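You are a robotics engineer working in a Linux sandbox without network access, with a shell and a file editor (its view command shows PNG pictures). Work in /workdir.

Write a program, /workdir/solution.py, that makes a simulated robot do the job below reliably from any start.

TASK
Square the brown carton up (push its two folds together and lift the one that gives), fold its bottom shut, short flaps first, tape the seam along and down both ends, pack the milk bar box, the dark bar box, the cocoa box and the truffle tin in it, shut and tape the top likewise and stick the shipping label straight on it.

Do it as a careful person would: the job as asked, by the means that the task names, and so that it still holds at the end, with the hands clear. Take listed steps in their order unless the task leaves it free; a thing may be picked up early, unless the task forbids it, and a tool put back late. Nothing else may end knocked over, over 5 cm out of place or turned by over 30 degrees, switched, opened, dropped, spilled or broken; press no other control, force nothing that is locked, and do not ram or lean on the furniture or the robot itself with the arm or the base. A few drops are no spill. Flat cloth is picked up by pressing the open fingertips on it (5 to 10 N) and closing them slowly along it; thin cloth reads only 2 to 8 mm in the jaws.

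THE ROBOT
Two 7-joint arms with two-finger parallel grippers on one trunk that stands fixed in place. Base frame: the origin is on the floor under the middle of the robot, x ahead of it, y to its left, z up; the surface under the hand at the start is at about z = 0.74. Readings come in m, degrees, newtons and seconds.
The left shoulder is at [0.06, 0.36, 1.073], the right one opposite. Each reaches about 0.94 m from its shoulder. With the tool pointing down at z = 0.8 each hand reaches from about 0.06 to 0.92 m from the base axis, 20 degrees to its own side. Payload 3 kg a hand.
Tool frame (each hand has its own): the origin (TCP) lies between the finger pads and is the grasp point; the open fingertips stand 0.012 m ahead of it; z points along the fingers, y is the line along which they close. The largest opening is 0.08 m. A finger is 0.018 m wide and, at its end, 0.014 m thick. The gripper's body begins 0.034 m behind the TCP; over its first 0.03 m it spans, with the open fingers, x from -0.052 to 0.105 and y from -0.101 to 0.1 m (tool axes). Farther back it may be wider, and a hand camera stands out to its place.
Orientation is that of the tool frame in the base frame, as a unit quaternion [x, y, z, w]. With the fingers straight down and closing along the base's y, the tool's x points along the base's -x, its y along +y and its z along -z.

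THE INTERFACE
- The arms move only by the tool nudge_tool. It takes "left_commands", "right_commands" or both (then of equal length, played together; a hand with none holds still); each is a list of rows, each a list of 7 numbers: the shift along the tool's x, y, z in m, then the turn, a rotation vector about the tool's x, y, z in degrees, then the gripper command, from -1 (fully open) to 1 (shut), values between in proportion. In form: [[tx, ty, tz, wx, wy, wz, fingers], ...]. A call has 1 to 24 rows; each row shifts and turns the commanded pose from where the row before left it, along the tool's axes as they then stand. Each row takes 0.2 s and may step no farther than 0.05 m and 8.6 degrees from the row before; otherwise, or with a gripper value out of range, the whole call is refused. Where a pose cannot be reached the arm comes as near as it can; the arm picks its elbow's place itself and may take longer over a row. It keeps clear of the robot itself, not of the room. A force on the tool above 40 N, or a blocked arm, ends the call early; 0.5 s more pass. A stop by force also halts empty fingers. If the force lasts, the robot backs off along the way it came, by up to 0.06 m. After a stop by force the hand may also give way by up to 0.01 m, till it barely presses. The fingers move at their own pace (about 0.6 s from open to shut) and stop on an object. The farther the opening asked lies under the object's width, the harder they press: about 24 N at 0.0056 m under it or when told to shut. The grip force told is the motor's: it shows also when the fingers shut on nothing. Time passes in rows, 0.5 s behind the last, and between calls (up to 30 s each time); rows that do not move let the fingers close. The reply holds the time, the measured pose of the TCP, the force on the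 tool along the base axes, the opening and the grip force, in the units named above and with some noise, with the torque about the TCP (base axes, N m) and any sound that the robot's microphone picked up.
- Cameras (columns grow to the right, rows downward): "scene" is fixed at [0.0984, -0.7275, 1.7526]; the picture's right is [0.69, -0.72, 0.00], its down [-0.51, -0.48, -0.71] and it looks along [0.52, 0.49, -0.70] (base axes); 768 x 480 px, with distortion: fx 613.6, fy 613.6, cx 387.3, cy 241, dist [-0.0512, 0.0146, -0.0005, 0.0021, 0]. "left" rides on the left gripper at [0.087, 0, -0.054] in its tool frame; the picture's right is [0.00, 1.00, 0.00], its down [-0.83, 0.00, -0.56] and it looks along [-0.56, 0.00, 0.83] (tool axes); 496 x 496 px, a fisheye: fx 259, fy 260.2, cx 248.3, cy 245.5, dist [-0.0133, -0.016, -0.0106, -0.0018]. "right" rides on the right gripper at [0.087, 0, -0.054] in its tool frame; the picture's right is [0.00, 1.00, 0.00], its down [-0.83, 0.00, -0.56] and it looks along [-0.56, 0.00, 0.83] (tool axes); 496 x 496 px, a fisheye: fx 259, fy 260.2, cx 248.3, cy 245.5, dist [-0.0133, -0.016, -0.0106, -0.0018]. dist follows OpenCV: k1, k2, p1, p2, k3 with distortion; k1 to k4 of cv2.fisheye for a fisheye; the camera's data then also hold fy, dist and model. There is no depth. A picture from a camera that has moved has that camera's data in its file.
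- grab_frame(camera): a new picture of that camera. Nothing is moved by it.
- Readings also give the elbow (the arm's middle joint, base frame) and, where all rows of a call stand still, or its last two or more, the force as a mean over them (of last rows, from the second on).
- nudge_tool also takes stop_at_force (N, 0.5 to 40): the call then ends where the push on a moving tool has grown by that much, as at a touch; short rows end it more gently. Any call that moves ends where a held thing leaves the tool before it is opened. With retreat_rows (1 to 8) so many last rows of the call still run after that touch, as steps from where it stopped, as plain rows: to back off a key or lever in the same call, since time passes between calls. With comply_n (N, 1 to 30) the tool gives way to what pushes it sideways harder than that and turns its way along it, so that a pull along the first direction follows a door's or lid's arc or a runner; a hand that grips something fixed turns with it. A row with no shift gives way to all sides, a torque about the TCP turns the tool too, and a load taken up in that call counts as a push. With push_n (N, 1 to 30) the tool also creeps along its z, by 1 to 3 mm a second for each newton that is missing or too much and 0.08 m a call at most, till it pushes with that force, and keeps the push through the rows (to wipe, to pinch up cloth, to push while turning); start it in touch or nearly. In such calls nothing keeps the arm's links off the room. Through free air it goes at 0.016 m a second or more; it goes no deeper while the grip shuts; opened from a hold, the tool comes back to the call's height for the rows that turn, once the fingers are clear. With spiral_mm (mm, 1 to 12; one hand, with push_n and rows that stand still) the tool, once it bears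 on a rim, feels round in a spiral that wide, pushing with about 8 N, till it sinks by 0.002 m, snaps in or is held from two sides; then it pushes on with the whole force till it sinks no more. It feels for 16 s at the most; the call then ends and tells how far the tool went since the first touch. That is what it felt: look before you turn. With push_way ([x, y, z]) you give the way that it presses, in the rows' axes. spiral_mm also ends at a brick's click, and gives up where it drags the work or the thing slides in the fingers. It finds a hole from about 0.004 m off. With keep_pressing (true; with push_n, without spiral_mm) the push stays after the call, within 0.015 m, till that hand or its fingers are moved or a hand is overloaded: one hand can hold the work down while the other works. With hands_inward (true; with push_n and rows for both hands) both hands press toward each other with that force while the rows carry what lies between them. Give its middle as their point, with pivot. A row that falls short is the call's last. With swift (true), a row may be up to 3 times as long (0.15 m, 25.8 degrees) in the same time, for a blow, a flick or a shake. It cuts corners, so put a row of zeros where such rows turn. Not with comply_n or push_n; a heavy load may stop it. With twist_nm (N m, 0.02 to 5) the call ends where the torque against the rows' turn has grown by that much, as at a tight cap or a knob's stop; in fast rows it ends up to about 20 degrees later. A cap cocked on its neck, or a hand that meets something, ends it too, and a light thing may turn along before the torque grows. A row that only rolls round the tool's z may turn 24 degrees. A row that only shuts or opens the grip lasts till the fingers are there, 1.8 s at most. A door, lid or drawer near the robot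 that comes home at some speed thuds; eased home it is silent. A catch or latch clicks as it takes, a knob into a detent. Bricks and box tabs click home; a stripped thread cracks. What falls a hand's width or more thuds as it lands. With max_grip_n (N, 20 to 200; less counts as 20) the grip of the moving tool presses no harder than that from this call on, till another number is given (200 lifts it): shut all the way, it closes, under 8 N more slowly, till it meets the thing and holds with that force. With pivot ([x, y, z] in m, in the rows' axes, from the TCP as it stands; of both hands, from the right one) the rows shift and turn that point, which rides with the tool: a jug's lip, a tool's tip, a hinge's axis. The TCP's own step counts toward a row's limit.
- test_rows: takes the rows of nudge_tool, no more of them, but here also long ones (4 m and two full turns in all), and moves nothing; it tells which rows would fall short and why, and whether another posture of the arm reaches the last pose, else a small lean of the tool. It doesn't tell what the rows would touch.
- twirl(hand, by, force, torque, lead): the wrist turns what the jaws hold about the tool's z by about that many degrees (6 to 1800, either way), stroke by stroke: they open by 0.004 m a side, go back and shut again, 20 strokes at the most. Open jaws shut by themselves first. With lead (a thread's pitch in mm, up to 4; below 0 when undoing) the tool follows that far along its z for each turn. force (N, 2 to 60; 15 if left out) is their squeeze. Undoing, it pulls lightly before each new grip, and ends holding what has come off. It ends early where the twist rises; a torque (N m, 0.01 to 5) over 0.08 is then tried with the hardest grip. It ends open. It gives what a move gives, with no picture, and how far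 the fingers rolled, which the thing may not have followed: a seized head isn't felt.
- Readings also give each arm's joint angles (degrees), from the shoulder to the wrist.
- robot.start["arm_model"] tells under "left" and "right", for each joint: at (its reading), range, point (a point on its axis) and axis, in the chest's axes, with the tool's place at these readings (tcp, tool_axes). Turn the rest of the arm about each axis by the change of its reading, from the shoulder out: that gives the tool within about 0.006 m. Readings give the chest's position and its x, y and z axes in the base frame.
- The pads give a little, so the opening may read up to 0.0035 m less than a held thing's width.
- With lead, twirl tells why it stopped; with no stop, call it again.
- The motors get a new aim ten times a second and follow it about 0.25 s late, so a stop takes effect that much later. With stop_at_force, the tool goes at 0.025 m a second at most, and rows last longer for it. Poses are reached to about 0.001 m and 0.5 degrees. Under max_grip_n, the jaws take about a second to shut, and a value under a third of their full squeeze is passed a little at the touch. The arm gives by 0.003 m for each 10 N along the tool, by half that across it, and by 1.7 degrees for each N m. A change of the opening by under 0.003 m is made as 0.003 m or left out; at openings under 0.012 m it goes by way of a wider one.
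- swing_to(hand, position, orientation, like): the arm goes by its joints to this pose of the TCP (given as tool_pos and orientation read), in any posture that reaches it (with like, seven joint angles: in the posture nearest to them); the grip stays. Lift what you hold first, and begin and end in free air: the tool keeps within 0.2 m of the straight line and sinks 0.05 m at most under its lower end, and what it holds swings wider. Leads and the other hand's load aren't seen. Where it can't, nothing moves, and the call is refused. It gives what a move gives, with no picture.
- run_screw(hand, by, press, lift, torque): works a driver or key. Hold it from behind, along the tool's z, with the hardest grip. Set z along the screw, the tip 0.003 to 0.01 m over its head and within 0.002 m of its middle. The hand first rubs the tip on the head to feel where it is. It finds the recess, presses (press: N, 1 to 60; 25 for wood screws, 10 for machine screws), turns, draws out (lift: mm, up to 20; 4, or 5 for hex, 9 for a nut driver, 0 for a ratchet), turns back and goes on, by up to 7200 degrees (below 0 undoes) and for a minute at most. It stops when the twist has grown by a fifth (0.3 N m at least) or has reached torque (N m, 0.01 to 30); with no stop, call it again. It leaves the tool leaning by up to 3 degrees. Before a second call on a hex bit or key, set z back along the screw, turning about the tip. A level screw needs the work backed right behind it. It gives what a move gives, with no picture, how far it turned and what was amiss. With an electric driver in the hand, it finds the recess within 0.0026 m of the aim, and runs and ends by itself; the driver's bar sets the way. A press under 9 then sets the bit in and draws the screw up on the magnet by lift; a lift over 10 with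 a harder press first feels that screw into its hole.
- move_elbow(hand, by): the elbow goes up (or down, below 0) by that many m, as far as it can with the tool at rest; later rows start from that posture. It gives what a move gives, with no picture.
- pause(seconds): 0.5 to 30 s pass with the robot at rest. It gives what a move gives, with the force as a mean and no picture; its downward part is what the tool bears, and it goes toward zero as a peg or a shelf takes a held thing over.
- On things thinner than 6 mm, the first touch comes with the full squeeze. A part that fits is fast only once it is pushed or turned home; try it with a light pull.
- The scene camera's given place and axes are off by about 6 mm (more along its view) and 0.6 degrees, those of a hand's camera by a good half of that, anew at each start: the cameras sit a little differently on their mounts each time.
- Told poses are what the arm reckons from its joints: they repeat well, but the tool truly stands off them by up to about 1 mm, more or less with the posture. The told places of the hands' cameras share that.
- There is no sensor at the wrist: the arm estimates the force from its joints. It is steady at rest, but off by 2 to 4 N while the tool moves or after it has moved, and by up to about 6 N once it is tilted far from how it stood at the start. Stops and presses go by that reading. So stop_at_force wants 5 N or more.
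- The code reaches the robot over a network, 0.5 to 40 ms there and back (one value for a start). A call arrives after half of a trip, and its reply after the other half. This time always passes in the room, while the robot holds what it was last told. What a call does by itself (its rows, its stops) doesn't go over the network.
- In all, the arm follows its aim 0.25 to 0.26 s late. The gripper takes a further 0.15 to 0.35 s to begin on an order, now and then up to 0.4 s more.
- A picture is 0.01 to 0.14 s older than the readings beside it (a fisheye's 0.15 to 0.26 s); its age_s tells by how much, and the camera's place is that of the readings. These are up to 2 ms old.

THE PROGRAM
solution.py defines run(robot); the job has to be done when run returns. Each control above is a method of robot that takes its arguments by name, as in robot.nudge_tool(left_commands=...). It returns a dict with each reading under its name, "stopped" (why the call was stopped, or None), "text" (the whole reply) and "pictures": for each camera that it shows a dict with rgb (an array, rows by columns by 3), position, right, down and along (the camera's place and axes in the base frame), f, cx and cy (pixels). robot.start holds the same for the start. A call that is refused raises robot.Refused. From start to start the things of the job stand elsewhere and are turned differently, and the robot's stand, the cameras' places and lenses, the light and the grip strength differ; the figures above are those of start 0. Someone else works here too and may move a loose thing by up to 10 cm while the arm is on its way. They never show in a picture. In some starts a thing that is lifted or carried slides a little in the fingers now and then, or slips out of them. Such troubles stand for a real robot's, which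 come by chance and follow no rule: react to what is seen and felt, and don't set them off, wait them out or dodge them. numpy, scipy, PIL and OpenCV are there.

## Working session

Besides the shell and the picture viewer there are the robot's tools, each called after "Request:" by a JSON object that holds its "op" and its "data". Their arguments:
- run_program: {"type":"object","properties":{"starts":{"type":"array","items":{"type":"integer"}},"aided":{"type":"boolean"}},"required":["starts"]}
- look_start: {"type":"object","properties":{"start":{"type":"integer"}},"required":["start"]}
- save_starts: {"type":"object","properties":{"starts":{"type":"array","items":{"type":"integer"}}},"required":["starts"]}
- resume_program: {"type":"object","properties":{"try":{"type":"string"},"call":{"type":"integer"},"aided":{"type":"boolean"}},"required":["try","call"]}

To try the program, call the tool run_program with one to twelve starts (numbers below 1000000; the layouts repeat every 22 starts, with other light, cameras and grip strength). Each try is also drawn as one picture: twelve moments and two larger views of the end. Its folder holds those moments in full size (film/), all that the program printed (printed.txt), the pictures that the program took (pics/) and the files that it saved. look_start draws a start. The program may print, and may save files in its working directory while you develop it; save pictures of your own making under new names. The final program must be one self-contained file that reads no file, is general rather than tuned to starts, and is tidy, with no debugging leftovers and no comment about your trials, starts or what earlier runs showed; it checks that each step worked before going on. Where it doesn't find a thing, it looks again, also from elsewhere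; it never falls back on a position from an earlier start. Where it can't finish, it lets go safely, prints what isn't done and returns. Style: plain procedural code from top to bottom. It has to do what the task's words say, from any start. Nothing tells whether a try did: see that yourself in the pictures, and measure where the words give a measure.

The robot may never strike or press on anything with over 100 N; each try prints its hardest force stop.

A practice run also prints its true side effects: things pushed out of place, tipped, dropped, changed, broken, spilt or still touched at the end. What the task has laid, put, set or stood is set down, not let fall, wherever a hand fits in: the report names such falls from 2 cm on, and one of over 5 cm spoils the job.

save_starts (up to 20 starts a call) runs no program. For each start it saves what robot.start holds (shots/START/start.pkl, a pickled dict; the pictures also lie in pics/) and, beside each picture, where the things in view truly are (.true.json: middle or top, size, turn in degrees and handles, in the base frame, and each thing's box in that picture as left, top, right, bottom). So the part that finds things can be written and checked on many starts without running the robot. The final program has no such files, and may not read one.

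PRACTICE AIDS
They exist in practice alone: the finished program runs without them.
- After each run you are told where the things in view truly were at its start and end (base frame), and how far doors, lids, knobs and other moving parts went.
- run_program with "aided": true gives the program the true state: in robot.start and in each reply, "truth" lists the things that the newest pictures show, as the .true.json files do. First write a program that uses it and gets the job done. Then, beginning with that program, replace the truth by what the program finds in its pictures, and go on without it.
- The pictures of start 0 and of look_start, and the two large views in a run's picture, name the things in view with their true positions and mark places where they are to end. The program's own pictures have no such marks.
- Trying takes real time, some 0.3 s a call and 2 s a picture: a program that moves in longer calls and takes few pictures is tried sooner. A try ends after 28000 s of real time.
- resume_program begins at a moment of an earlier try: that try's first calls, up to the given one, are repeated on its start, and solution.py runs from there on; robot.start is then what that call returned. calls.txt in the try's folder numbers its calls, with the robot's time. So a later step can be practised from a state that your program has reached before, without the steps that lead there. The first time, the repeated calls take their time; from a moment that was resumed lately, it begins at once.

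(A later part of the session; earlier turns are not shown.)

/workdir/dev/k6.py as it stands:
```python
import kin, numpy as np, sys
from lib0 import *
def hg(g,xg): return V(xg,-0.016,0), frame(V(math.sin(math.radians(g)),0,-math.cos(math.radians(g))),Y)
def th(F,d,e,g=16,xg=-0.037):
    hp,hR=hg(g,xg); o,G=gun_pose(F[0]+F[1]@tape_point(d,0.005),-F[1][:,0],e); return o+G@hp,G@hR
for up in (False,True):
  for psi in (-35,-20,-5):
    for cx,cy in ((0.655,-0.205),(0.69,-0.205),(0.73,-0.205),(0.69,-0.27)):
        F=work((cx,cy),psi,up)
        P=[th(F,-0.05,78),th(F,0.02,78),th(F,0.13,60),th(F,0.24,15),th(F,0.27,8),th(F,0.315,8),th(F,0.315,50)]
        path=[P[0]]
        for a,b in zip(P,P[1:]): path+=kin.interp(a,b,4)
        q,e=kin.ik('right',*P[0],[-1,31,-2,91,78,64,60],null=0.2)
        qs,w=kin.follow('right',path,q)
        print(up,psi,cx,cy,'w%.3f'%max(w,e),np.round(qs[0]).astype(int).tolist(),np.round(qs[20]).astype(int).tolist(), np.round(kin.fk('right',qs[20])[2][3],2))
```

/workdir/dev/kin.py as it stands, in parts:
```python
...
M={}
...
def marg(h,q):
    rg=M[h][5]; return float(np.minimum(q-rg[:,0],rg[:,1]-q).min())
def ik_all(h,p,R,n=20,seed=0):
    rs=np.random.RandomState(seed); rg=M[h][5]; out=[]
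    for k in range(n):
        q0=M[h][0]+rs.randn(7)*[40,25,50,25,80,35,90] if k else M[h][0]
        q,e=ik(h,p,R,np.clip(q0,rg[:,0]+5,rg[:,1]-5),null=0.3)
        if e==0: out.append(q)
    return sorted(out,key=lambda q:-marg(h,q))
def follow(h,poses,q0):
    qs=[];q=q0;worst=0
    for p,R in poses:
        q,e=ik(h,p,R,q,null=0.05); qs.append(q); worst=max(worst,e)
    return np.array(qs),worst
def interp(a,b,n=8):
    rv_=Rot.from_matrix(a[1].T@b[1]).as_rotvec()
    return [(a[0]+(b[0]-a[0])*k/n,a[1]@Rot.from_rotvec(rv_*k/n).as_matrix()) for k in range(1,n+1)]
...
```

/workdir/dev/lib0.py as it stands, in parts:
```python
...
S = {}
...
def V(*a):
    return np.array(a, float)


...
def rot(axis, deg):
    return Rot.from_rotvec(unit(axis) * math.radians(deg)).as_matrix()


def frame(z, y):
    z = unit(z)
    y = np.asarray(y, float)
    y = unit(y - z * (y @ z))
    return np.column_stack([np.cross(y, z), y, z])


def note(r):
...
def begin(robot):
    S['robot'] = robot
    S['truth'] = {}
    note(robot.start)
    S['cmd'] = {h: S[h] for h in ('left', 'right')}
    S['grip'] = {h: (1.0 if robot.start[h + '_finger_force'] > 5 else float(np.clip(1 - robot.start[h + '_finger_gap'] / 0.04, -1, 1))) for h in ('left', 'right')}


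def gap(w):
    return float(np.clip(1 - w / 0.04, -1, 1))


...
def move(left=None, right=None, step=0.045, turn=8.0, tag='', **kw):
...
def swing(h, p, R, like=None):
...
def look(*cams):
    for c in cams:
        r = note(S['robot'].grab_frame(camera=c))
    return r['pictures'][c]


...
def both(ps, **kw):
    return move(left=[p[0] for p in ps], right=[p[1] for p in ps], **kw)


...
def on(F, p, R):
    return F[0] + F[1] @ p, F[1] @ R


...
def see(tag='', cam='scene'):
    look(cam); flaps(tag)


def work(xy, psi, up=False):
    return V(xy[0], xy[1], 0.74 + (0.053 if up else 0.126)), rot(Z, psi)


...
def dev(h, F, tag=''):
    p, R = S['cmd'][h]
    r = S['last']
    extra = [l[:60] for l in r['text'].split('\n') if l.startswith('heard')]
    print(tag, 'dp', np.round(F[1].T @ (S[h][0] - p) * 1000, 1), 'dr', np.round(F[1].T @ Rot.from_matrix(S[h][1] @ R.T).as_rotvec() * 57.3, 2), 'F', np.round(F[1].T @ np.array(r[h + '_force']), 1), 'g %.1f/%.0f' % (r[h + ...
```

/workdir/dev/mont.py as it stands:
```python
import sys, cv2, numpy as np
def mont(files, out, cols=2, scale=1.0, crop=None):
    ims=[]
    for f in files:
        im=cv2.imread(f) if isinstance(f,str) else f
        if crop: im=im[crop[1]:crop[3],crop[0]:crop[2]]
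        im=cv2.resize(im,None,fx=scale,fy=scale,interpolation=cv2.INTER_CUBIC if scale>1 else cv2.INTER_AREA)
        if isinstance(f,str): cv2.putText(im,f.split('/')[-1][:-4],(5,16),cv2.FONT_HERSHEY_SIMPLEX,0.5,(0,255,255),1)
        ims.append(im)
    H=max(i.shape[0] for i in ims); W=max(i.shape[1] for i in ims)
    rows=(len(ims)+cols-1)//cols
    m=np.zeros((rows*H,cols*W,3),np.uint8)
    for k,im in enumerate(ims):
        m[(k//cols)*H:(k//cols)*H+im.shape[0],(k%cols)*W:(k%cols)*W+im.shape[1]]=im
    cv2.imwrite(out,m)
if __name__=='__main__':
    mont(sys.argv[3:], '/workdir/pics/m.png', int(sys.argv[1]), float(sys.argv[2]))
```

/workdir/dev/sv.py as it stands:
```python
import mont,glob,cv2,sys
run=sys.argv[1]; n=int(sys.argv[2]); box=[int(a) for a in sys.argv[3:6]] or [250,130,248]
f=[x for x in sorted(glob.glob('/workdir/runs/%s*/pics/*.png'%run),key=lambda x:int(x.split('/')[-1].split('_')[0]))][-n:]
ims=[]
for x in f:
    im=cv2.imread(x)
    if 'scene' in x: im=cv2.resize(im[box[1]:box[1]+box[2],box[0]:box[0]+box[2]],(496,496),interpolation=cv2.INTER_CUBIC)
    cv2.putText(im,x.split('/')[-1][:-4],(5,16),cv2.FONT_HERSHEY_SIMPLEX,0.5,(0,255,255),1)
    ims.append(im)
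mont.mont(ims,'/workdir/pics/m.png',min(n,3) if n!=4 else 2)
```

View /workdir/pics/m.png

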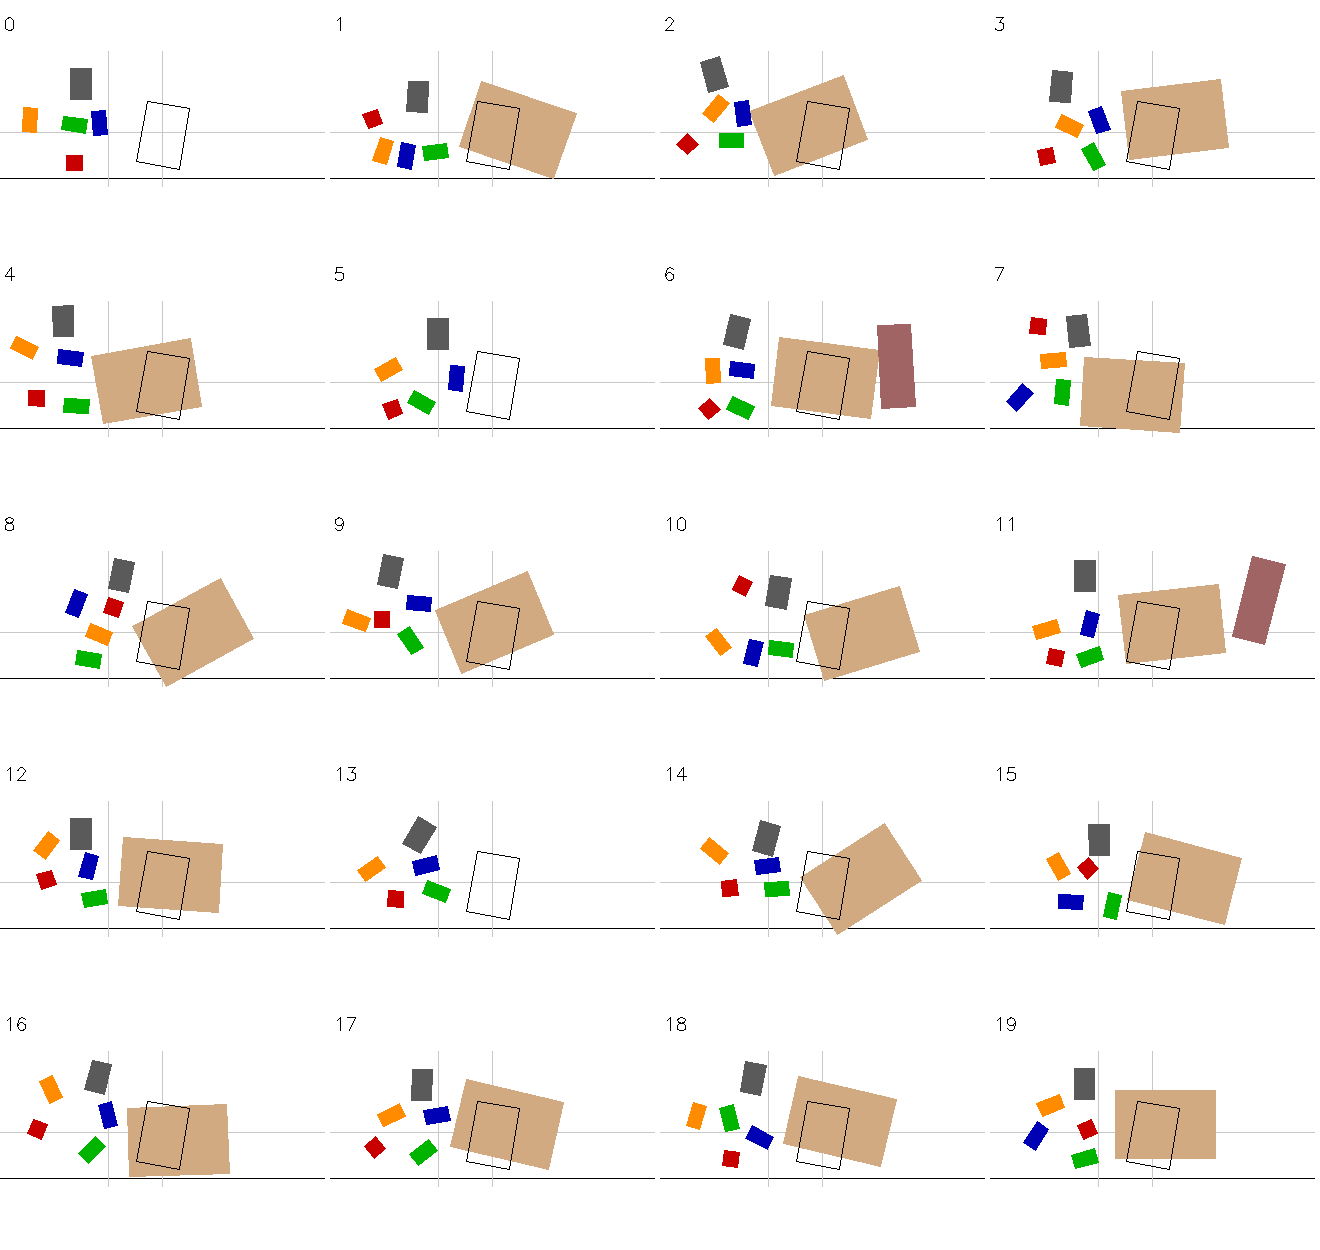

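```bash
cd /workdir/dev; cat >> lib0.py <<'E'


def flip_poses(F0, F1, th, press, beta=None, u0=0.0, w0=-0.006, lift=0.02):
    """F0 standing frame, F1 = upright frame with the same v axis sense; th 0..180"""
    k = th / 180
    t = math.radians(th)
    psi0, psi1 = [math.degrees(math.atan2(F[1][1, 0], F[1][0, 0])) for F in (F0, F1)]
    K = rot(Z, psi0 + (psi1 - psi0) * k) @ rot(Y, th)
    o = F0[0] + (F1[0] - F0[0]) * k
    o[2] = 0.74 + 0.1136 * abs(math.sin(t)) + max(0.126 * math.cos(t), -0.053 * math.cos(t)) + lift
    b = math.radians(np.interp(th, [20, 160], [25, -25]) if beta is None else beta)
    out = []
    for sg in (1, -1):
        z = -sg * Y * math.cos(b) - Z * math.sin(b)
        x = sg * Y * math.sin(b) - Z * math.cos(b)
        s = 0.009 * np.sign(b)
        tip = V(u0, sg * (0.0785 - press), w0 + s) + x * s
        out.append(on((o, K), tip - z * 0.012, np.column_stack([x, np.cross(z, x), z])))
    return out
E
cat > k7.py <<'E'
import kin, numpy as np, sys
from lib0 import *
for c,psi in (((0.648,-0.2),-21),((0.69,-0.21),-10),((0.69,-0.21),-20),((0.69,-0.25),-10)):
    F0=work(c,psi); F1=work((0.66,c[1]),0,True)
    P=[flip_poses(F0,F1,t,0.002) for t in np.linspace(0,180,13)]
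    for i,h in enumerate(('left','right')):
        path=[p[i] for p in P]
        for q in kin.ik_all(h,*path[0],n=14)[:3]:
            qs,w=kin.follow(h,path,q)
            print(c,psi,h,'w%.3f m%.0f'%(w,min(kin.marg(h,x) for x in qs)),*[np.round(qs[j]).astype(int).tolist() for j in (0,6,12)])
print(kin.M['left'][5].tolist())
E
python3 k7.py
```

```text
(0.648, -0.2) -21 left w0.000 m35 [18, 60, 13, 66, 61, 68, -119] [8, 63, 23, 77, 83, 69, -48] [12, 55, 24, 86, 78, 40, 48]
(0.648, -0.2) -21 left w0.000 m35 [17, 60, 14, 66, 60, 67, -119] [8, 63, 24, 77, 82, 69, -48] [12, 56, 24, 86, 78, 40, 48]
(0.648, -0.2) -21 left w0.000 m34 [13, 61, 20, 67, 55, 65, -117] [6, 63, 26, 77, 80, 68, -47] [12, 56, 24, 86, 78, 39, 48]
(0.648, -0.2) -21 right w0.000 m46 [-9, 22, 2, 128, 89, 61, -147] [-21, 41, 8, 114, 84, 88, -64] [-15, 43, 6, 104, 65, 71, 36]
(0.648, -0.2) -21 right w0.000 m46 [3, 23, -10, 128, 91, 65, -147] [-13, 40, -1, 113, 87, 92, -64] [-10, 42, 1, 104, 68, 74, 35]
(0.648, -0.2) -21 right w0.000 m46 [-13, 23, 7, 128, 88, 59, -147] [-24, 41, 11, 114, 82, 86, -63] [-17, 43, 9, 104, 64, 70, 36]
(0.69, -0.21) -10 left w0.000 m36 [17, 59, 16, 69, 65, 56, -117] [7, 63, 27, 77, 85, 62, -50] [12, 57, 25, 85, 77, 39, 49]
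(0.69, -0.21) -10 left w0.000 m36 [17, 59, 16, 69, 64, 56, -117] [7, 63, 27, 77, 85, 62, -50] [12, 57, 25, 85, 77, 39, 49]
(0.69, -0.21) -10 left w0.000 m35 [13, 60, 23, 69, 59, 53, -116] [5, 64, 29, 77, 83, 61, -49] [12, 57, 26, 85, 77, 38, 49]
(0.69, -0.21) -10 right w0.000 m53 [-2, 33, -8, 110, 78, 73, -141] [-16, 46, 2, 102, 81, 94, -59] [-11, 43, 1, 103, 67, 74, 35]
(0.69, -0.21) -10 right w0.000 m52 [-17, 33, 9, 110, 71, 66, -139] [-25, 47, 12, 103, 75, 89, -58] [-17, 43, 8, 104, 63, 71, 36]
(0.69, -0.21) -10 right w0.000 m52 [-20, 34, 12, 110, 70, 65, -139] [-26, 47, 14, 103, 75, 88, -58] [-18, 43, 9, 104, 63, 71, 37]
(0.69, -0.21) -20 left w0.001 m15 [19, 72, 13, 45, 57, 72, -110] [3, 70, 35, 70, 71, 63, -43] [11, 57, 27, 85, 76, 38, 49]
(0.69, -0.21) -20 left w0.001 m15 [18, 72, 15, 45, 55, 71, -110] [3, 70, 35, 70, 70, 62, -43] [11, 57, 27, 85, 76, 38, 49]
(0.69, -0.21) -20 left w0.001 m15 [16, 72, 20, 45, 50, 70, -109] [2, 70, 37, 70, 69, 62, -43] [11, 57, 27, 85, 75, 38, 49]
(0.69, -0.21) -20 right w0.000 m55 [1, 28, -9, 119, 88, 66, -143] [-16, 43, 2, 108, 85, 91, -61] [-12, 43, 2, 103, 67, 74, 35]
(0.69, -0.21) -20 right w0.000 m55 [-17, 28, 10, 119, 83, 59, -143] [-27, 44, 14, 108, 80, 85, -61] [-19, 43, 10, 104, 62, 70, 37]
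(0.69, -0.21) -20 right w0.000 m55 [-17, 28, 10, 119, 82, 59, -143] [-27, 44, 14, 108, 79, 85, -61] [-19, 43, 10, 104, 62, 70, 37]
(0.69, -0.25) -10 left w0.000 m32 [21, 63, 16, 61, 64, 55, -113] [11, 67, 28, 71, 85, 60, -48] [17, 60, 24, 79, 77, 37, 52]
(0.69, -0.25) -10 left w0.000 m32 [20, 64, 17, 61, 62, 54, -113] [10, 67, 29, 71, 84, 59, -47] [17, 60, 24, 79, 77, 37, 52]
(0.69, -0.25) -10 left w0.000 m31 [17, 64, 22, 61, 57, 52, -112] [10, 68, 30, 71, 83, 58, -47] [17, 60, 24, 79, 76, 37, 52]
(0.69, -0.25) -10 right w0.000 m51 [-20, 34, 8, 108, 68, 69, -139] [-27, 48, 10, 100, 73, 92, -57] [-19, 44, 5, 101, 61, 75, 36]
(0.69, -0.25) -10 right w0.000 m51 [-23, 35, 11, 108, 67, 68, -139] [-29, 48, 12, 100, 72, 91, -57] [-19, 44, 6, 101, 61, 75, 36]
(0.69, -0.25) -10 right w0.000 m51 [-24, 35, 12, 108, 67, 68, -139] [-29, 48, 13, 100, 72, 91, -56] [-20, 44, 7, 101, 61, 74, 36]
[[-164.0, 164.0], [-99.0, 99.0], [-164.0, 164.0], [6.0, 174.0], [-164.0, 164.0], [-33.0, 179.0], [-209.0, 119.0]]
```

```bash
cd /workdir/dev
cat >> lib0.py <<'E'


def true_frame(up=False):
    look('scene')
    T = S['truth']['brown carton']
    psi = (T['yaw'] + 90) % 180 - 90
    c = V(*T['centre']) + rot(Z, psi) @ Y * 0.0767
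    return work(c, psi, up)


def lifted(ps, z):
    return [(p + Z * z, R) for p, R in ps]


def backed(ps, d):
    return [(p - R[:, 2] * d, R) for p, R in ps]
E
cat > e31.py <<'E'

def run(robot):
    begin(robot)
    F0 = true_frame(); print(F0[0])
    F1 = work((0.65, -0.17), 0, True)
    S['grip'] = {'left': -1, 'right': -1}
    P = flip_poses(F0, F1, 0, -0.02, lift=0)
    move(left=[(V(0.55, 0.1, 1.05), S['left'][1])], right=[(S['right'][0] + V(0, -0.1, 0.1), S['right'][1])], tag=None)
    swing('left', P[0][0] + V(0, 0.04, 0.10), P[0][1], like=[18, 60, 13, 66, 61, 68, -119])
    swing('right', P[1][0] + V(0, -0.04, 0.10), P[1][1], like=[-9, 22, 2, 128, 89, 61, -147])
    both([P], tag=None)
    both([flip_poses(F0, F1, 0, 0.003, lift=0)], step=0.004, tag='clamp'); dev('left', F0); dev('right', F0)
    for t0, t1 in ((0, 45), (45, 90), (90, 135), (135, 180)):
        both([flip_poses(F0, F1, t, 0.003) for t in np.linspace(t0, t1, 10)], tag=None); see(t1)
    both([flip_poses(F0, F1, 180, 0.003, lift=0.001)], step=0.004, tag='down')
    P = flip_poses(F0, F1, 180, -0.02, lift=0.001)
    both([P], step=0.005, tag=None)
    both([lifted(backed(P, 0.04), 0.12)], tag=None); see('off')
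E
cat lib0.py e31.py > ../solution.py
```

```text
(no output)
```

Request:
{"op": "resume_program", "data": {"try": "030_start11", "call": 158, "aided": true}}

```text
start 11: the program ran to its end; ended at 243 s after 18 calls; force stops 0; side effects: none; picture: runs/037_start11/film.png
truly, at the start (base frame, m): brown carton middle [0.724, -0.2, 0.742], turned -84.0 degrees; milk bar box middle [0.609, 0.029, 0.758], turned 110.0 degrees; brown carton inside top [0.679, -0.204, 0.818], turned -84.0 degrees; dark bar box middle [0.73, 0.03, 0.758], turned 166.0 degrees; cocoa box middle [0.711, 0.191, 0.758], turned 106.0 degrees; truffle tin middle [0.608, 0.157, 0.758], turned -12.0 degrees; shipping label middle [0.909, 0.049, 0.815], turned -90.0 degrees; brown carton back bottom flap middle [0.65, -0.358, 0.751], turned to 0.0 degrees (shut 90.0, open 0.0); brown carton back wall middle [0.739, -0.349, 0.751], turned to 178.0 degrees (shut 90.0, open 0.0); brown carton front bottom flap middle [0.635, -0.208, 0.742], turned to 0.0 degrees (shut 90.0, open 0.0); brown carton left bottom flap middle [0.636, -0.173, 0.748], turned to 0.0 degrees (shut 90.0, open 0.0); brown carton left wall middle [0.72, -0.165, 0.748], turned to 2.0 degrees (shut 90.0, open 0.0); brown carton back top flap middle [0.827, -0.34, 0.751], turned to 0.0 degrees (shut 90.0, open 0.0); brown carton front top flap middle [0.812, -0.191, 0.742], turned to 0.0 degrees (shut 90.0, open 0.0); brown carton left top flap middle [0.805, -0.156, 0.748], turned to 0.0 degrees (shut 90.0, open 0.0); red tape gun middle [0.819, -0.595, 0.769], turned -14.0 degrees
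truly, at the end (base frame, m): brown carton middle [0.619, -0.247, 0.866], turned 0.0 degrees; milk bar box middle [0.609, 0.029, 0.758], turned 110.0 degrees; brown carton inside top [0.619, -0.17, 0.911], turned 0.0 degrees; dark bar box middle [0.73, 0.03, 0.758], turned 166.0 degrees; cocoa box middle [0.711, 0.191, 0.758], turned 106.0 degrees; truffle tin middle [0.608, 0.157, 0.758], turned -12.0 degrees; shipping label middle [0.909, 0.049, 0.815], turned -90.0 degrees; brown carton back wall middle [0.626, -0.093, 0.866], turned to 92.6 degrees (shut 90.0, open 0.0); brown carton back bottom flap middle [0.626, -0.132, 0.917], turned to 90.2 degrees (shut 90.0, open 0.0); brown carton front bottom flap middle [0.619, -0.209, 0.917], turned to 90.2 degrees (shut 90.0, open 0.0); brown carton right bottom flap middle [0.696, -0.169, 0.913], turned to 89.9 degrees (shut 90.0, open 0.0); brown carton left bottom flap middle [0.549, -0.172, 0.913], turned to 89.9 degrees (shut 90.0, open 0.0); brown carton back top flap middle [0.626, -0.094, 0.778], turned to 0.7 degrees (shut 90.0, open 0.0); brown carton front top flap middle [0.619, -0.247, 0.778], turned to 0.5 degrees (shut 90.0, open 0.0); brown carton right wall middle [0.735, -0.17, 0.866], turned to 87.4 degrees (shut 90.0, open 0.0); brown carton left wall middle [0.511, -0.17, 0.866], turned to 87.4 degrees (shut 90.0, open 0.0)
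truly, parts that move: brown carton back bottom flap turns from 90 (shut) to 0 (open) degrees: 0 at the start, 0 to 90.3 on the way, 90.2 at the end; brown carton back wall turns from 90 (shut) to 0 (open) degrees: 178 at the start, 92.6 to 178 on the way, 92.6 at the end; brown carton front bottom flap turns from 90 (shut) to 0 (open) degrees: 0 at the start, 0 to 90.3 on the way, 90.2 at the end; brown carton left bottom flap turns from 90 (shut) to 0 (open) degrees: 0 at the start, 0 to 90 on the way, 89.9 at the end; brown carton left wall turns from 90 (shut) to 0 (open) degrees: 2 at the start, 2 to 87.4 on the way, 87.4 at the end; brown carton back top flap turns from 90 (shut) to 0 (open) degrees: 0 at the start, -3.8 to 1 on the way, 0.7 at the end; brown carton front top flap turns from 90 (shut) to 0 (open) degrees: 0 at the start, -1.1 to 5.8 on the way, 0.5 at the end; brown carton left top flap turns from 90 (shut) to 0 (open) degrees: 0 at the start, -0.3 to 0 on the way, -0.3 at the end
[ 0.645  -0.1985  0.866 ]
None t=219 |l 0.527 0.024 1.021 F[-2, 0, 1] g80.0 |r 0.782 -0.387 1.071 F[0, 0, -1] g80.0
    >> right hand out of reach, approached as far as the arm can: row 4 (row 4: the arm is stretched; short by 0.017 m and 0.0 degrees)
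swing t=222 |l 0.682 -0.052 0.966 F[-3, 5, 2] g80.0 |r 0.782 -0.387 1.071 F[-1, 1, -1] g80.0
    q [8.0, 46.2, 18.2, 79.7, 58.0, 68.1, -117.9]
swing t=226 |l 0.682 -0.052 0.966 F[-3, 4, 2] g80.0 |r 0.608 -0.346 0.966 F[-3, 1, 2] g80.0
    q [-7.9, 13.2, -7.3, 128.3, 77.7, 69.4, -138.3]
clamp t=229 |l 0.677 -0.110 0.866 F[-2, 10, 0] g80.0 |r 0.615 -0.286 0.866 F[-6, -6, 1] g80.0
 dp [1.1 3.8 0.2] dr [ 0.14 -0.08  0.05] F [-4.8  9.4  0.4] g 80.0/0 [] 
 dp [ 0.6 -2.7 -0.2] dr [-0.34 -0.09 -0.03] F [-3.1 -7.7  1. ] g 80.0/0 [] 
45 KB=90 KT=1 KW=93 FB=90 FT=-0 LB=90 LW=87 RB=90 RT=1 RW=87 ([0.623, -0.264, 0.866], -15.0, 90) F [-1, 9, 4] [-5, -3, 4] g 80.0 79.7
90 KB=90 KT=-0 KW=93 FB=90 FT=-1 LB=90 LW=87 RB=90 RW=87 ([0.607, -0.254, 0.866], -12.0, 90) F [-1, 14, 12] [-5, -7, 6] g 80.0 80.0
135 KB=90 KT=1 KW=93 FB=90 FT=-1 LB=90 LT=-0 LW=87 RB=90 RW=87 ([0.615, -0.251, 0.883], -4.0, 90) F [-4, 12, 4] [-4, -6, 1] g 80.0 80.0
180 KB=90 KT=1 KW=93 FB=90 FT=-0 LB=90 LT=-0 RB=90 RW=87 ([0.62, -0.247, 0.866], 0.0, 90) F [-3, 11, 4] [-2, -5, 1] g 80.0 80.0
down t=241 |l 0.650 -0.077 0.805 F[-3, 12, 3] g80.0 |r 0.650 -0.263 0.806 F[-4, -6, 0] g80.0
off KB=90 KT=1 KW=93 FB=90 LB=90 LT=-0 LW=87 RB=90 RW=87 ([0.619, -0.247, 0.866], 0.0, 90) F [-3, 5, 0] [-3, 2, 0] g 80.0 80.0
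```

```bash
cd /workdir/dev; python3 sv.py 037 5 220 100 330
```

```text
(no output)
```

View /workdir/pics/m.png

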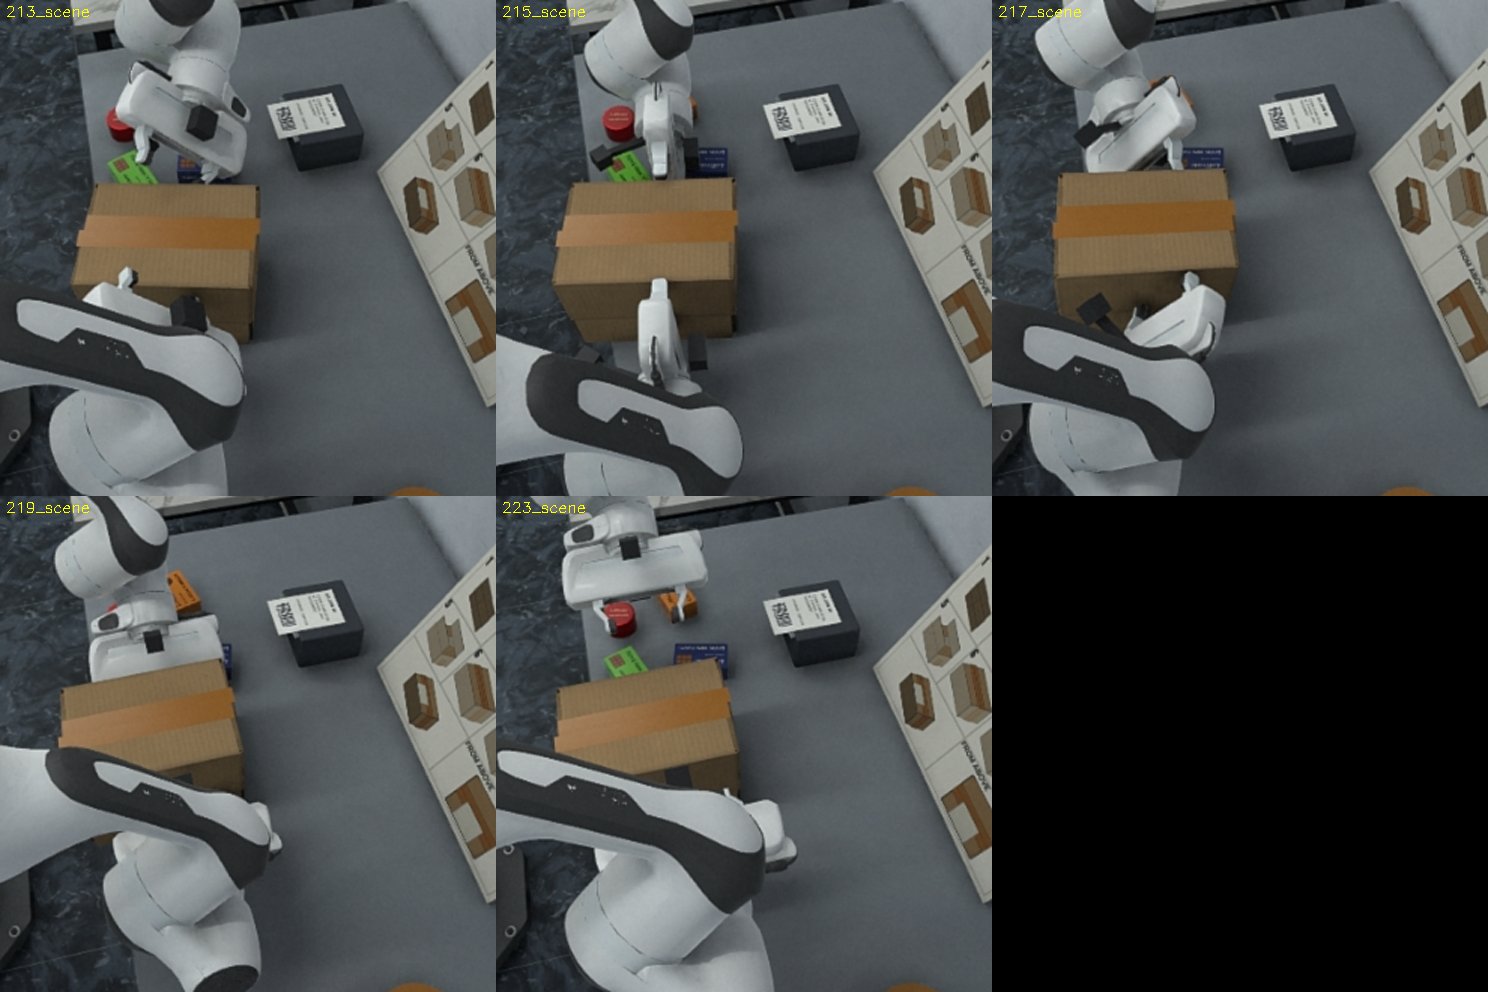

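```bash
cd /workdir/dev; tail -20 ../runs/037_start11/calls.txt | head -9 | tr '\n' ';'; cat > e32.py <<'E'

def run(robot):
    begin(robot)
    F0 = work((0.645, -0.1985), -19)
    F1 = F0
    def rest(tag):
        note(robot.pause(seconds=0.5)); dev('left', F0, tag); dev('right', F0); see()
    rest('free')
    for beta, pr in ((25, 0.003), (25, 0.006), (0, 0.003), (0, 0.006), (-10, 0.004)):
        both([flip_poses(F0, F1, 0, -0.004, lift=0, beta=beta, w0=0.02)], tag=None)
        both([flip_poses(F0, F1, 0, pr, lift=0, beta=beta, w0=0.02)], step=0.004, tag=None)
        both([flip_poses(F0, F1, 0, pr, lift=0.015, beta=beta, w0=0.02)], step=0.003, tag=None); rest((beta, pr))
        both([flip_poses(F0, F1, 0, pr, lift=0, beta=beta, w0=0.02)], step=0.003, tag=None)
        both([flip_poses(F0, F1, 0, -0.004, lift=0, beta=beta, w0=0.02)], tag=None)
E
cat lib0.py e32.py > ../solution.py
```

```text
157 217.1 s grab_frame;158 217.1 s grab_frame;159 217.1 s grab_frame;160 218.7 s nudge_tool;161 222.4 s swing_to;162 225.9 s swing_to;163 227.0 s nudge_tool;164 228.7 s nudge_tool;165 231.2 s nudge_tool;
```

Request:
{"op": "resume_program", "data": {"try": "037_start11", "call": 163, "aided": true}}

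```text
start 11: the program ran to its end; ended at 263 s after 37 calls; force stops 0; side effects: none; picture: runs/038_start11/film.png
truly, at the start (base frame, m): brown carton middle [0.724, -0.2, 0.742], turned -84.0 degrees; milk bar box middle [0.609, 0.029, 0.758], turned 110.0 degrees; brown carton inside top [0.679, -0.204, 0.818], turned -84.0 degrees; dark bar box middle [0.73, 0.03, 0.758], turned 166.0 degrees; cocoa box middle [0.711, 0.191, 0.758], turned 106.0 degrees; truffle tin middle [0.608, 0.157, 0.758], turned -12.0 degrees; shipping label middle [0.909, 0.049, 0.815], turned -90.0 degrees; brown carton back bottom flap middle [0.65, -0.358, 0.751], turned to 0.0 degrees (shut 90.0, open 0.0); brown carton back wall middle [0.739, -0.349, 0.751], turned to 178.0 degrees (shut 90.0, open 0.0); brown carton front bottom flap middle [0.635, -0.208, 0.742], turned to 0.0 degrees (shut 90.0, open 0.0); brown carton left bottom flap middle [0.636, -0.173, 0.748], turned to 0.0 degrees (shut 90.0, open 0.0); brown carton left wall middle [0.72, -0.165, 0.748], turned to 2.0 degrees (shut 90.0, open 0.0); brown carton back top flap middle [0.827, -0.34, 0.751], turned to 0.0 degrees (shut 90.0, open 0.0); brown carton front top flap middle [0.812, -0.191, 0.742], turned to 0.0 degrees (shut 90.0, open 0.0); brown carton left top flap middle [0.805, -0.156, 0.748], turned to 0.0 degrees (shut 90.0, open 0.0); red tape gun middle [0.819, -0.595, 0.769], turned -14.0 degrees
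truly, at the end (base frame, m): brown carton middle [0.621, -0.271, 0.866], turned -19.0 degrees; milk bar box middle [0.609, 0.029, 0.758], turned 110.0 degrees; brown carton inside top [0.646, -0.198, 0.911], turned -19.0 degrees; dark bar box middle [0.73, 0.03, 0.758], turned 166.0 degrees; cocoa box middle [0.711, 0.191, 0.758], turned 106.0 degrees; truffle tin middle [0.608, 0.157, 0.758], turned -12.0 degrees; shipping label middle [0.909, 0.049, 0.815], turned -90.0 degrees; brown carton back wall middle [0.677, -0.128, 0.866], turned to 92.6 degrees (shut 90.0, open 0.0); brown carton back bottom flap middle [0.665, -0.164, 0.917], turned to 90.0 degrees (shut 90.0, open 0.0); brown carton front bottom flap middle [0.634, -0.235, 0.917], turned to 90.2 degrees (shut 90.0, open 0.0); brown carton front top flap middle [0.621, -0.27, 0.778], turned to 0.8 degrees (shut 90.0, open 0.0); brown carton back top flap middle [0.677, -0.128, 0.778], turned to 0.5 degrees (shut 90.0, open 0.0); brown carton left bottom flap middle [0.579, -0.177, 0.913], turned to 89.9 degrees (shut 90.0, open 0.0); brown carton right bottom flap middle [0.719, -0.222, 0.913], turned to 89.9 degrees (shut 90.0, open 0.0); brown carton left wall middle [0.543, -0.163, 0.866], turned to 87.4 degrees (shut 90.0, open 0.0); brown carton right wall middle [0.755, -0.235, 0.866], turned to 87.4 degrees (shut 90.0, open 0.0)
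truly, parts that move: brown carton back bottom flap turns from 90 (shut) to 0 (open) degrees: 0 at the start, 0 to 90.3 on the way, 90 at the end; brown carton back wall turns from 90 (shut) to 0 (open) degrees: 178 at the start, 92.6 to 178 on the way, 92.6 at the end; brown carton front bottom flap turns from 90 (shut) to 0 (open) degrees: 0 at the start, 0 to 90.3 on the way, 90.2 at the end; brown carton left bottom flap turns from 90 (shut) to 0 (open) degrees: 0 at the start, 0 to 90 on the way, 89.9 at the end; brown carton left wall turns from 90 (shut) to 0 (open) degrees: 2 at the start, 2 to 87.4 on the way, 87.4 at the end; brown carton back top flap turns from 90 (shut) to 0 (open) degrees: 0 at the start, 0 to 0.7 on the way, 0.5 at the end; brown carton front top flap turns from 90 (shut) to 0 (open) degrees: 0 at the start, 0 to 1 on the way, 0.8 at the end; brown carton left top flap turns from 90 (shut) to 0 (open) degrees: 0 at the start, -0.3 to 0 on the way, -0.3 at the end
free dp [-0.1  0.3 -0.4] dr [-0.01  0.09  0.13] F [-5.4  4.1  1.5] g 80.0/0 [] 
 dp [ 0.1  0.3 -0.3] dr [-0.13  0.09 -0.02] F [-2.6  0.8  0.6] g 80.0/0 [] 
 KB=90 KT=1 KW=93 FB=90 FT=1 LB=90 LW=87 RB=90 RW=87 ([0.62, -0.271, 0.866], -19.0, 90) F [-4, 6, 2] [-2, 2, 1] g 80.0 80.0
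(25, 0.003) dp [ 1.   3.9 -0.3] dr [ 0.14 -0.08  0.05] F [-4.8  7.7  1. ] g 80.0/0 [] 
 dp [ 1.3 -2.6  0.2] dr [0.29 0.08 0.02] F [-2.  -4.1 -0.3] g 80.0/0 [] 
 KB=90 KT=1 KW=93 FB=90 FT=1 LB=90 LW=87 RB=90 RW=87 ([0.62, -0.27, 0.866], -19.0, 90) F [-2, 9, 1] [-3, -3, 0] g 80.0 80.0
(25, 0.006) dp [ 2.   7.4 -0.3] dr [ 0.14 -0.08  0.05] F [-4.5 12.2  1.1] g 80.0/0 [] 
 dp [ 1.5 -5.  -0.5] dr [ 0.05  0.02 -0.1 ] F [-3.3 -9.1 -1.6] g 80.0/0 [] 
 KB=90 KT=1 KW=93 FB=90 FT=1 LB=90 LW=87 RB=90 RW=87 ([0.62, -0.27, 0.866], -19.0, 90) F [0, 13, 1] [-6, -8, -2] g 80.0 80.0
(0, 0.003) dp [ 0.9  4.  -0.8] dr [ 0.08  0.25 -0.  ] F [-3.4 10.2  1.5] g 80.0/0 [] 
 dp [ 1.  -2.8 -0.9] dr [-0.04  0.23 -0.11] F [-5.2 -4.  -1.2] g 80.0/0 [] 
 KB=90 KT=1 KW=93 FB=90 FT=1 LB=90 LW=87 RB=90 RW=87 ([0.621, -0.271, 0.881], -19.0, 90) F [0, 11, 2] [-6, -2, -1] g 80.0 80.0
(0, 0.006) dp [ 1.5  7.3 -1. ] dr [ 0.08  0.25 -0.  ] F [-4.5 14.3  0.8] g 80.0/0 [] 
 dp [ 1.7 -5.3 -1.2] dr [-0.04  0.23 -0.11] F [-4.3 -8.9 -0.9] g 80.0/0 [] 
 KB=90 KT=0 KW=93 FB=90 FT=1 LB=90 LW=87 RB=90 RW=87 ([0.622, -0.27, 0.881], -19.0, 90) F [0, 15, 1] [-7, -7, -1] g 80.0 80.0
(-10, 0.004) dp [ 1.   5.4 -0.9] dr [0.24 0.29 0.08] F [-5.  10.9  0.7] g 80.0/0 [] 
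 dp [ 0.8 -3.2 -1.7] dr [-0.11  0.32  0.02] F [-3.9 -7.5  0.5] g 80.0/0 [] 
 KB=90 KT=0 KW=93 FB=90 FT=0 LB=90 LW=87 RB=90 RW=87 ([0.622, -0.271, 0.88], -19.0, 90) F [-1, 12, 1] [-6, -6, 0] g 80.0 80.0
```

```bash
cd /workdir/dev; cat > e32.py <<'E'

def run(robot):
    begin(robot)
    F0 = work((0.645, -0.1985), -19)
    F1 = F0
    for beta, pr, w0 in ((8, 0.004, 0.0), (12, 0.004, 0), (15, 0.004, 0), (18, 0.004, 0), (21, 0.004, 0), (25, 0.004, -0.02), (-15, 0.004, 0.035), (-20, 0.004, 0.04), (-25, 0.004, 0.045)):
        both([flip_poses(F0, F1, 0, -0.004, lift=0, beta=beta, w0=w0)], tag=None)
        both([flip_poses(F0, F1, 0, pr, lift=0, beta=beta, w0=w0)], step=0.004, tag=None)
        both([flip_poses(F0, F1, 0, pr, lift=0.015, beta=beta, w0=w0)], step=0.003, tag=None); dev('left', F0, (beta, w0)); look('scene'); print('    ', S['truth']['brown carton']['centre'])
        both([flip_poses(F0, F1, 0, pr, lift=0, beta=beta, w0=w0)], step=0.003, tag=None)
        both([flip_poses(F0, F1, 0, -0.004, lift=0, beta=beta, w0=w0)], tag=None)
E
cat lib0.py e32.py > ../solution.py
```

```text
(no output)
```

Request:
{"op": "resume_program", "data": {"try": "037_start11", "call": 163, "aided": true}}

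```text
start 11: the program ran to its end; ended at 282 s after 54 calls; force stops 0; side effects: none; picture: runs/039_start11/film.png
truly, at the start (base frame, m): brown carton middle [0.724, -0.2, 0.742], turned -84.0 degrees; milk bar box middle [0.609, 0.029, 0.758], turned 110.0 degrees; brown carton inside top [0.679, -0.204, 0.818], turned -84.0 degrees; dark bar box middle [0.73, 0.03, 0.758], turned 166.0 degrees; cocoa box middle [0.711, 0.191, 0.758], turned 106.0 degrees; truffle tin middle [0.608, 0.157, 0.758], turned -12.0 degrees; shipping label middle [0.909, 0.049, 0.815], turned -90.0 degrees; brown carton back bottom flap middle [0.65, -0.358, 0.751], turned to 0.0 degrees (shut 90.0, open 0.0); brown carton back wall middle [0.739, -0.349, 0.751], turned to 178.0 degrees (shut 90.0, open 0.0); brown carton front bottom flap middle [0.635, -0.208, 0.742], turned to 0.0 degrees (shut 90.0, open 0.0); brown carton left bottom flap middle [0.636, -0.173, 0.748], turned to 0.0 degrees (shut 90.0, open 0.0); brown carton left wall middle [0.72, -0.165, 0.748], turned to 2.0 degrees (shut 90.0, open 0.0); brown carton back top flap middle [0.827, -0.34, 0.751], turned to 0.0 degrees (shut 90.0, open 0.0); brown carton front top flap middle [0.812, -0.191, 0.742], turned to 0.0 degrees (shut 90.0, open 0.0); brown carton left top flap middle [0.805, -0.156, 0.748], turned to 0.0 degrees (shut 90.0, open 0.0); red tape gun middle [0.819, -0.595, 0.769], turned -14.0 degrees
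truly, at the end (base frame, m): brown carton middle [0.621, -0.271, 0.866], turned -19.0 degrees; milk bar box middle [0.609, 0.029, 0.758], turned 110.0 degrees; brown carton inside top [0.646, -0.198, 0.911], turned -19.0 degrees; truffle tin middle [0.608, 0.157, 0.758], turned -12.0 degrees; shipping label middle [0.909, 0.049, 0.815], turned -90.0 degrees; brown carton back wall middle [0.677, -0.128, 0.866], turned to 92.6 degrees (shut 90.0, open 0.0); brown carton front bottom flap middle [0.633, -0.234, 0.917], turned to 90.1 degrees (shut 90.0, open 0.0); brown carton back bottom flap middle [0.665, -0.164, 0.917], turned to 89.9 degrees (shut 90.0, open 0.0); brown carton left bottom flap middle [0.579, -0.176, 0.913], turned to 89.8 degrees (shut 90.0, open 0.0); brown carton right bottom flap middle [0.719, -0.222, 0.913], turned to 89.8 degrees (shut 90.0, open 0.0); brown carton front top flap middle [0.621, -0.27, 0.778], turned to 0.8 degrees (shut 90.0, open 0.0); brown carton back top flap middle [0.677, -0.128, 0.778], turned to 0.5 degrees (shut 90.0, open 0.0); brown carton left wall middle [0.543, -0.162, 0.866], turned to 87.4 degrees (shut 90.0, open 0.0); brown carton right wall middle [0.755, -0.236, 0.866], turned to 87.4 degrees (shut 90.0, open 0.0); brown carton left top flap middle [0.543, -0.162, 0.782], turned to -0.3 degrees (shut 90.0, open 0.0); brown carton right top flap middle [0.754, -0.236, 0.782], turned to 0.8 degrees (shut 90.0, open 0.0)
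truly, parts that move: brown carton back bottom flap turns from 90 (shut) to 0 (open) degrees: 0 at the start, 0 to 90.3 on the way, 89.9 at the end; brown carton back wall turns from 90 (shut) to 0 (open) degrees: 178 at the start, 92.6 to 178 on the way, 92.6 at the end; brown carton front bottom flap turns from 90 (shut) to 0 (open) degrees: 0 at the start, 0 to 90.3 on the way, 90.1 at the end; brown carton left bottom flap turns from 90 (shut) to 0 (open) degrees: 0 at the start, 0 to 90 on the way, 89.8 at the end; brown carton left wall turns from 90 (shut) to 0 (open) degrees: 2 at the start, 2 to 87.4 on the way, 87.4 at the end; brown carton back top flap turns from 90 (shut) to 0 (open) degrees: 0 at the start, 0 to 0.7 on the way, 0.5 at the end; brown carton front top flap turns from 90 (shut) to 0 (open) degrees: 0 at the start, 0 to 1 on the way, 0.8 at the end; brown carton left top flap turns from 90 (shut) to 0 (open) degrees: 0 at the start, -0.3 to 0 on the way, -0.3 at the end
(8, 0.0) dp [1.  4.8 0. ] dr [ 0.21 -0.09  0.12] F [-3.8 11.8  1.4] g 80.0/0 [] 
     [0.621, -0.271, 0.881]
(12, 0) dp [ 0.8  4.3 -1.6] dr [ 0.18  0.31 -0.19] F [-4.4 11.7  1.7] g 80.0/0 [] 
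     [0.621, -0.271, 0.881]
(15, 0) dp [ 0.8  4.7 -0.6] dr [ 0.25  0.13 -0.16] F [-5.9 11.3  0.5] g 80.0/0 [] 
     [0.62, -0.27, 0.88]
(18, 0) dp [ 0.7  4.8 -0.4] dr [ 0.15 -0.03 -0.19] F [-4.1  9.7  1.7] g 80.0/0 [] 
     [0.62, -0.27, 0.866]
(21, 0) dp [ 1.4  4.9 -1. ] dr [-0.11  0.14 -0.17] F [-3.8  9.3  0.8] g 80.0/0 [] 
     [0.62, -0.27, 0.866]
(25, -0.02) dp [ 1.1  4.9 -0.7] dr [ 0.    0.06 -0.15] F [-4.1 11.   1. ] g 80.0/0 [] 
     [0.62, -0.27, 0.866]
(-15, 0.035) dp [ 1.2  4.6 -1.2] dr [ 0.13  0.41 -0.09] F [-3.3 10.7  1.4] g 80.0/0 [] 
     [0.621, -0.271, 0.881]
(-20, 0.04) dp [ 1.1  5.  -1.7] dr [ 0.21  0.41 -0.11] F [-2.2 11.   1.3] g 80.0/0 [] 
     [0.621, -0.27, 0.88]
(-25, 0.045) dp [ 1.4  5.  -0.8] dr [ 0.05  0.29 -0.23] F [-2.8 11.3  1.6] g 80.0/0 [] 
     [0.621, -0.27, 0.88]
```

```bash
cd /workdir/dev; cat > e31.py <<'E'

def run(robot):
    begin(robot)
    F0 = work((0.6455, -0.198), -19)
    F1 = work((0.65, -0.17), 0, True)
    fp = lambda t, pr=0.004, lift=0.02, b=None: flip_poses(F0, F1, t, pr, lift=lift, beta=np.interp(t, [20, 160], [10, -10]) if b is None else b, w0=-0.008)
    both([fp(0, -0.02, 0)], tag=None)
    both([fp(0, lift=0)], step=0.004, tag='clamp')
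    both([fp(0)], step=0.005, tag=None)
    for t0, t1 in ((0, 90), (90, 180)):
        both([fp(t) for t in np.linspace(t0, t1, 20)], tag=None); see(t1)
    for b in (-15, -20, -25):
        both([fp(180, b=b)], turn=2, tag=None); see(b)
    both([fp(180, lift=0.001, b=b)], step=0.004, tag='down')
    P = fp(180, -0.02, 0.001, b)
    both([P], step=0.005, tag=None)
    both([lifted(backed(P, 0.04), 0.14)], tag=None); see('off')
    F = true_frame(True); print(F[0])
    F = (F[0], F[1] @ rot(Z, -90).T @ rot(Z, 0))
    F = (F[0], rot(Z, math.degrees(math.atan2(F[1][1, 0], F[1][0, 0])) - 90))
    pin = lambda b: [on(F, *long_pinch(sg, b)) for sg in (1, -1)]
    P = pin(0)
    swing('left', P[0][0] + Z * 0.08, P[0][1], like=[5, 30, 0, 100, 0, 60, -80])
    swing('right', P[1][0] + Z * 0.08, P[1][1], like=[0, 20, 0, 100, 0, 50, 0])
    S['grip'] = {'left': gap(0.03), 'right': gap(0.03)}
    both([P], step=0.02, tag='in'); see()


def long_pinch(sg, bend, u=0.075, lean=22):
    cam = -sg
    B = rot(X, -sg * bend)
    R = rot(Y, cam * lean) @ frame(-Z, -cam * Y)
    return V(cam * u, sg * 0.0767, 0.051) + B @ V(0, 0, 0.063), B @ R
E
cat lib0.py e31.py > ../solution.py
```

```text
(no output)
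```

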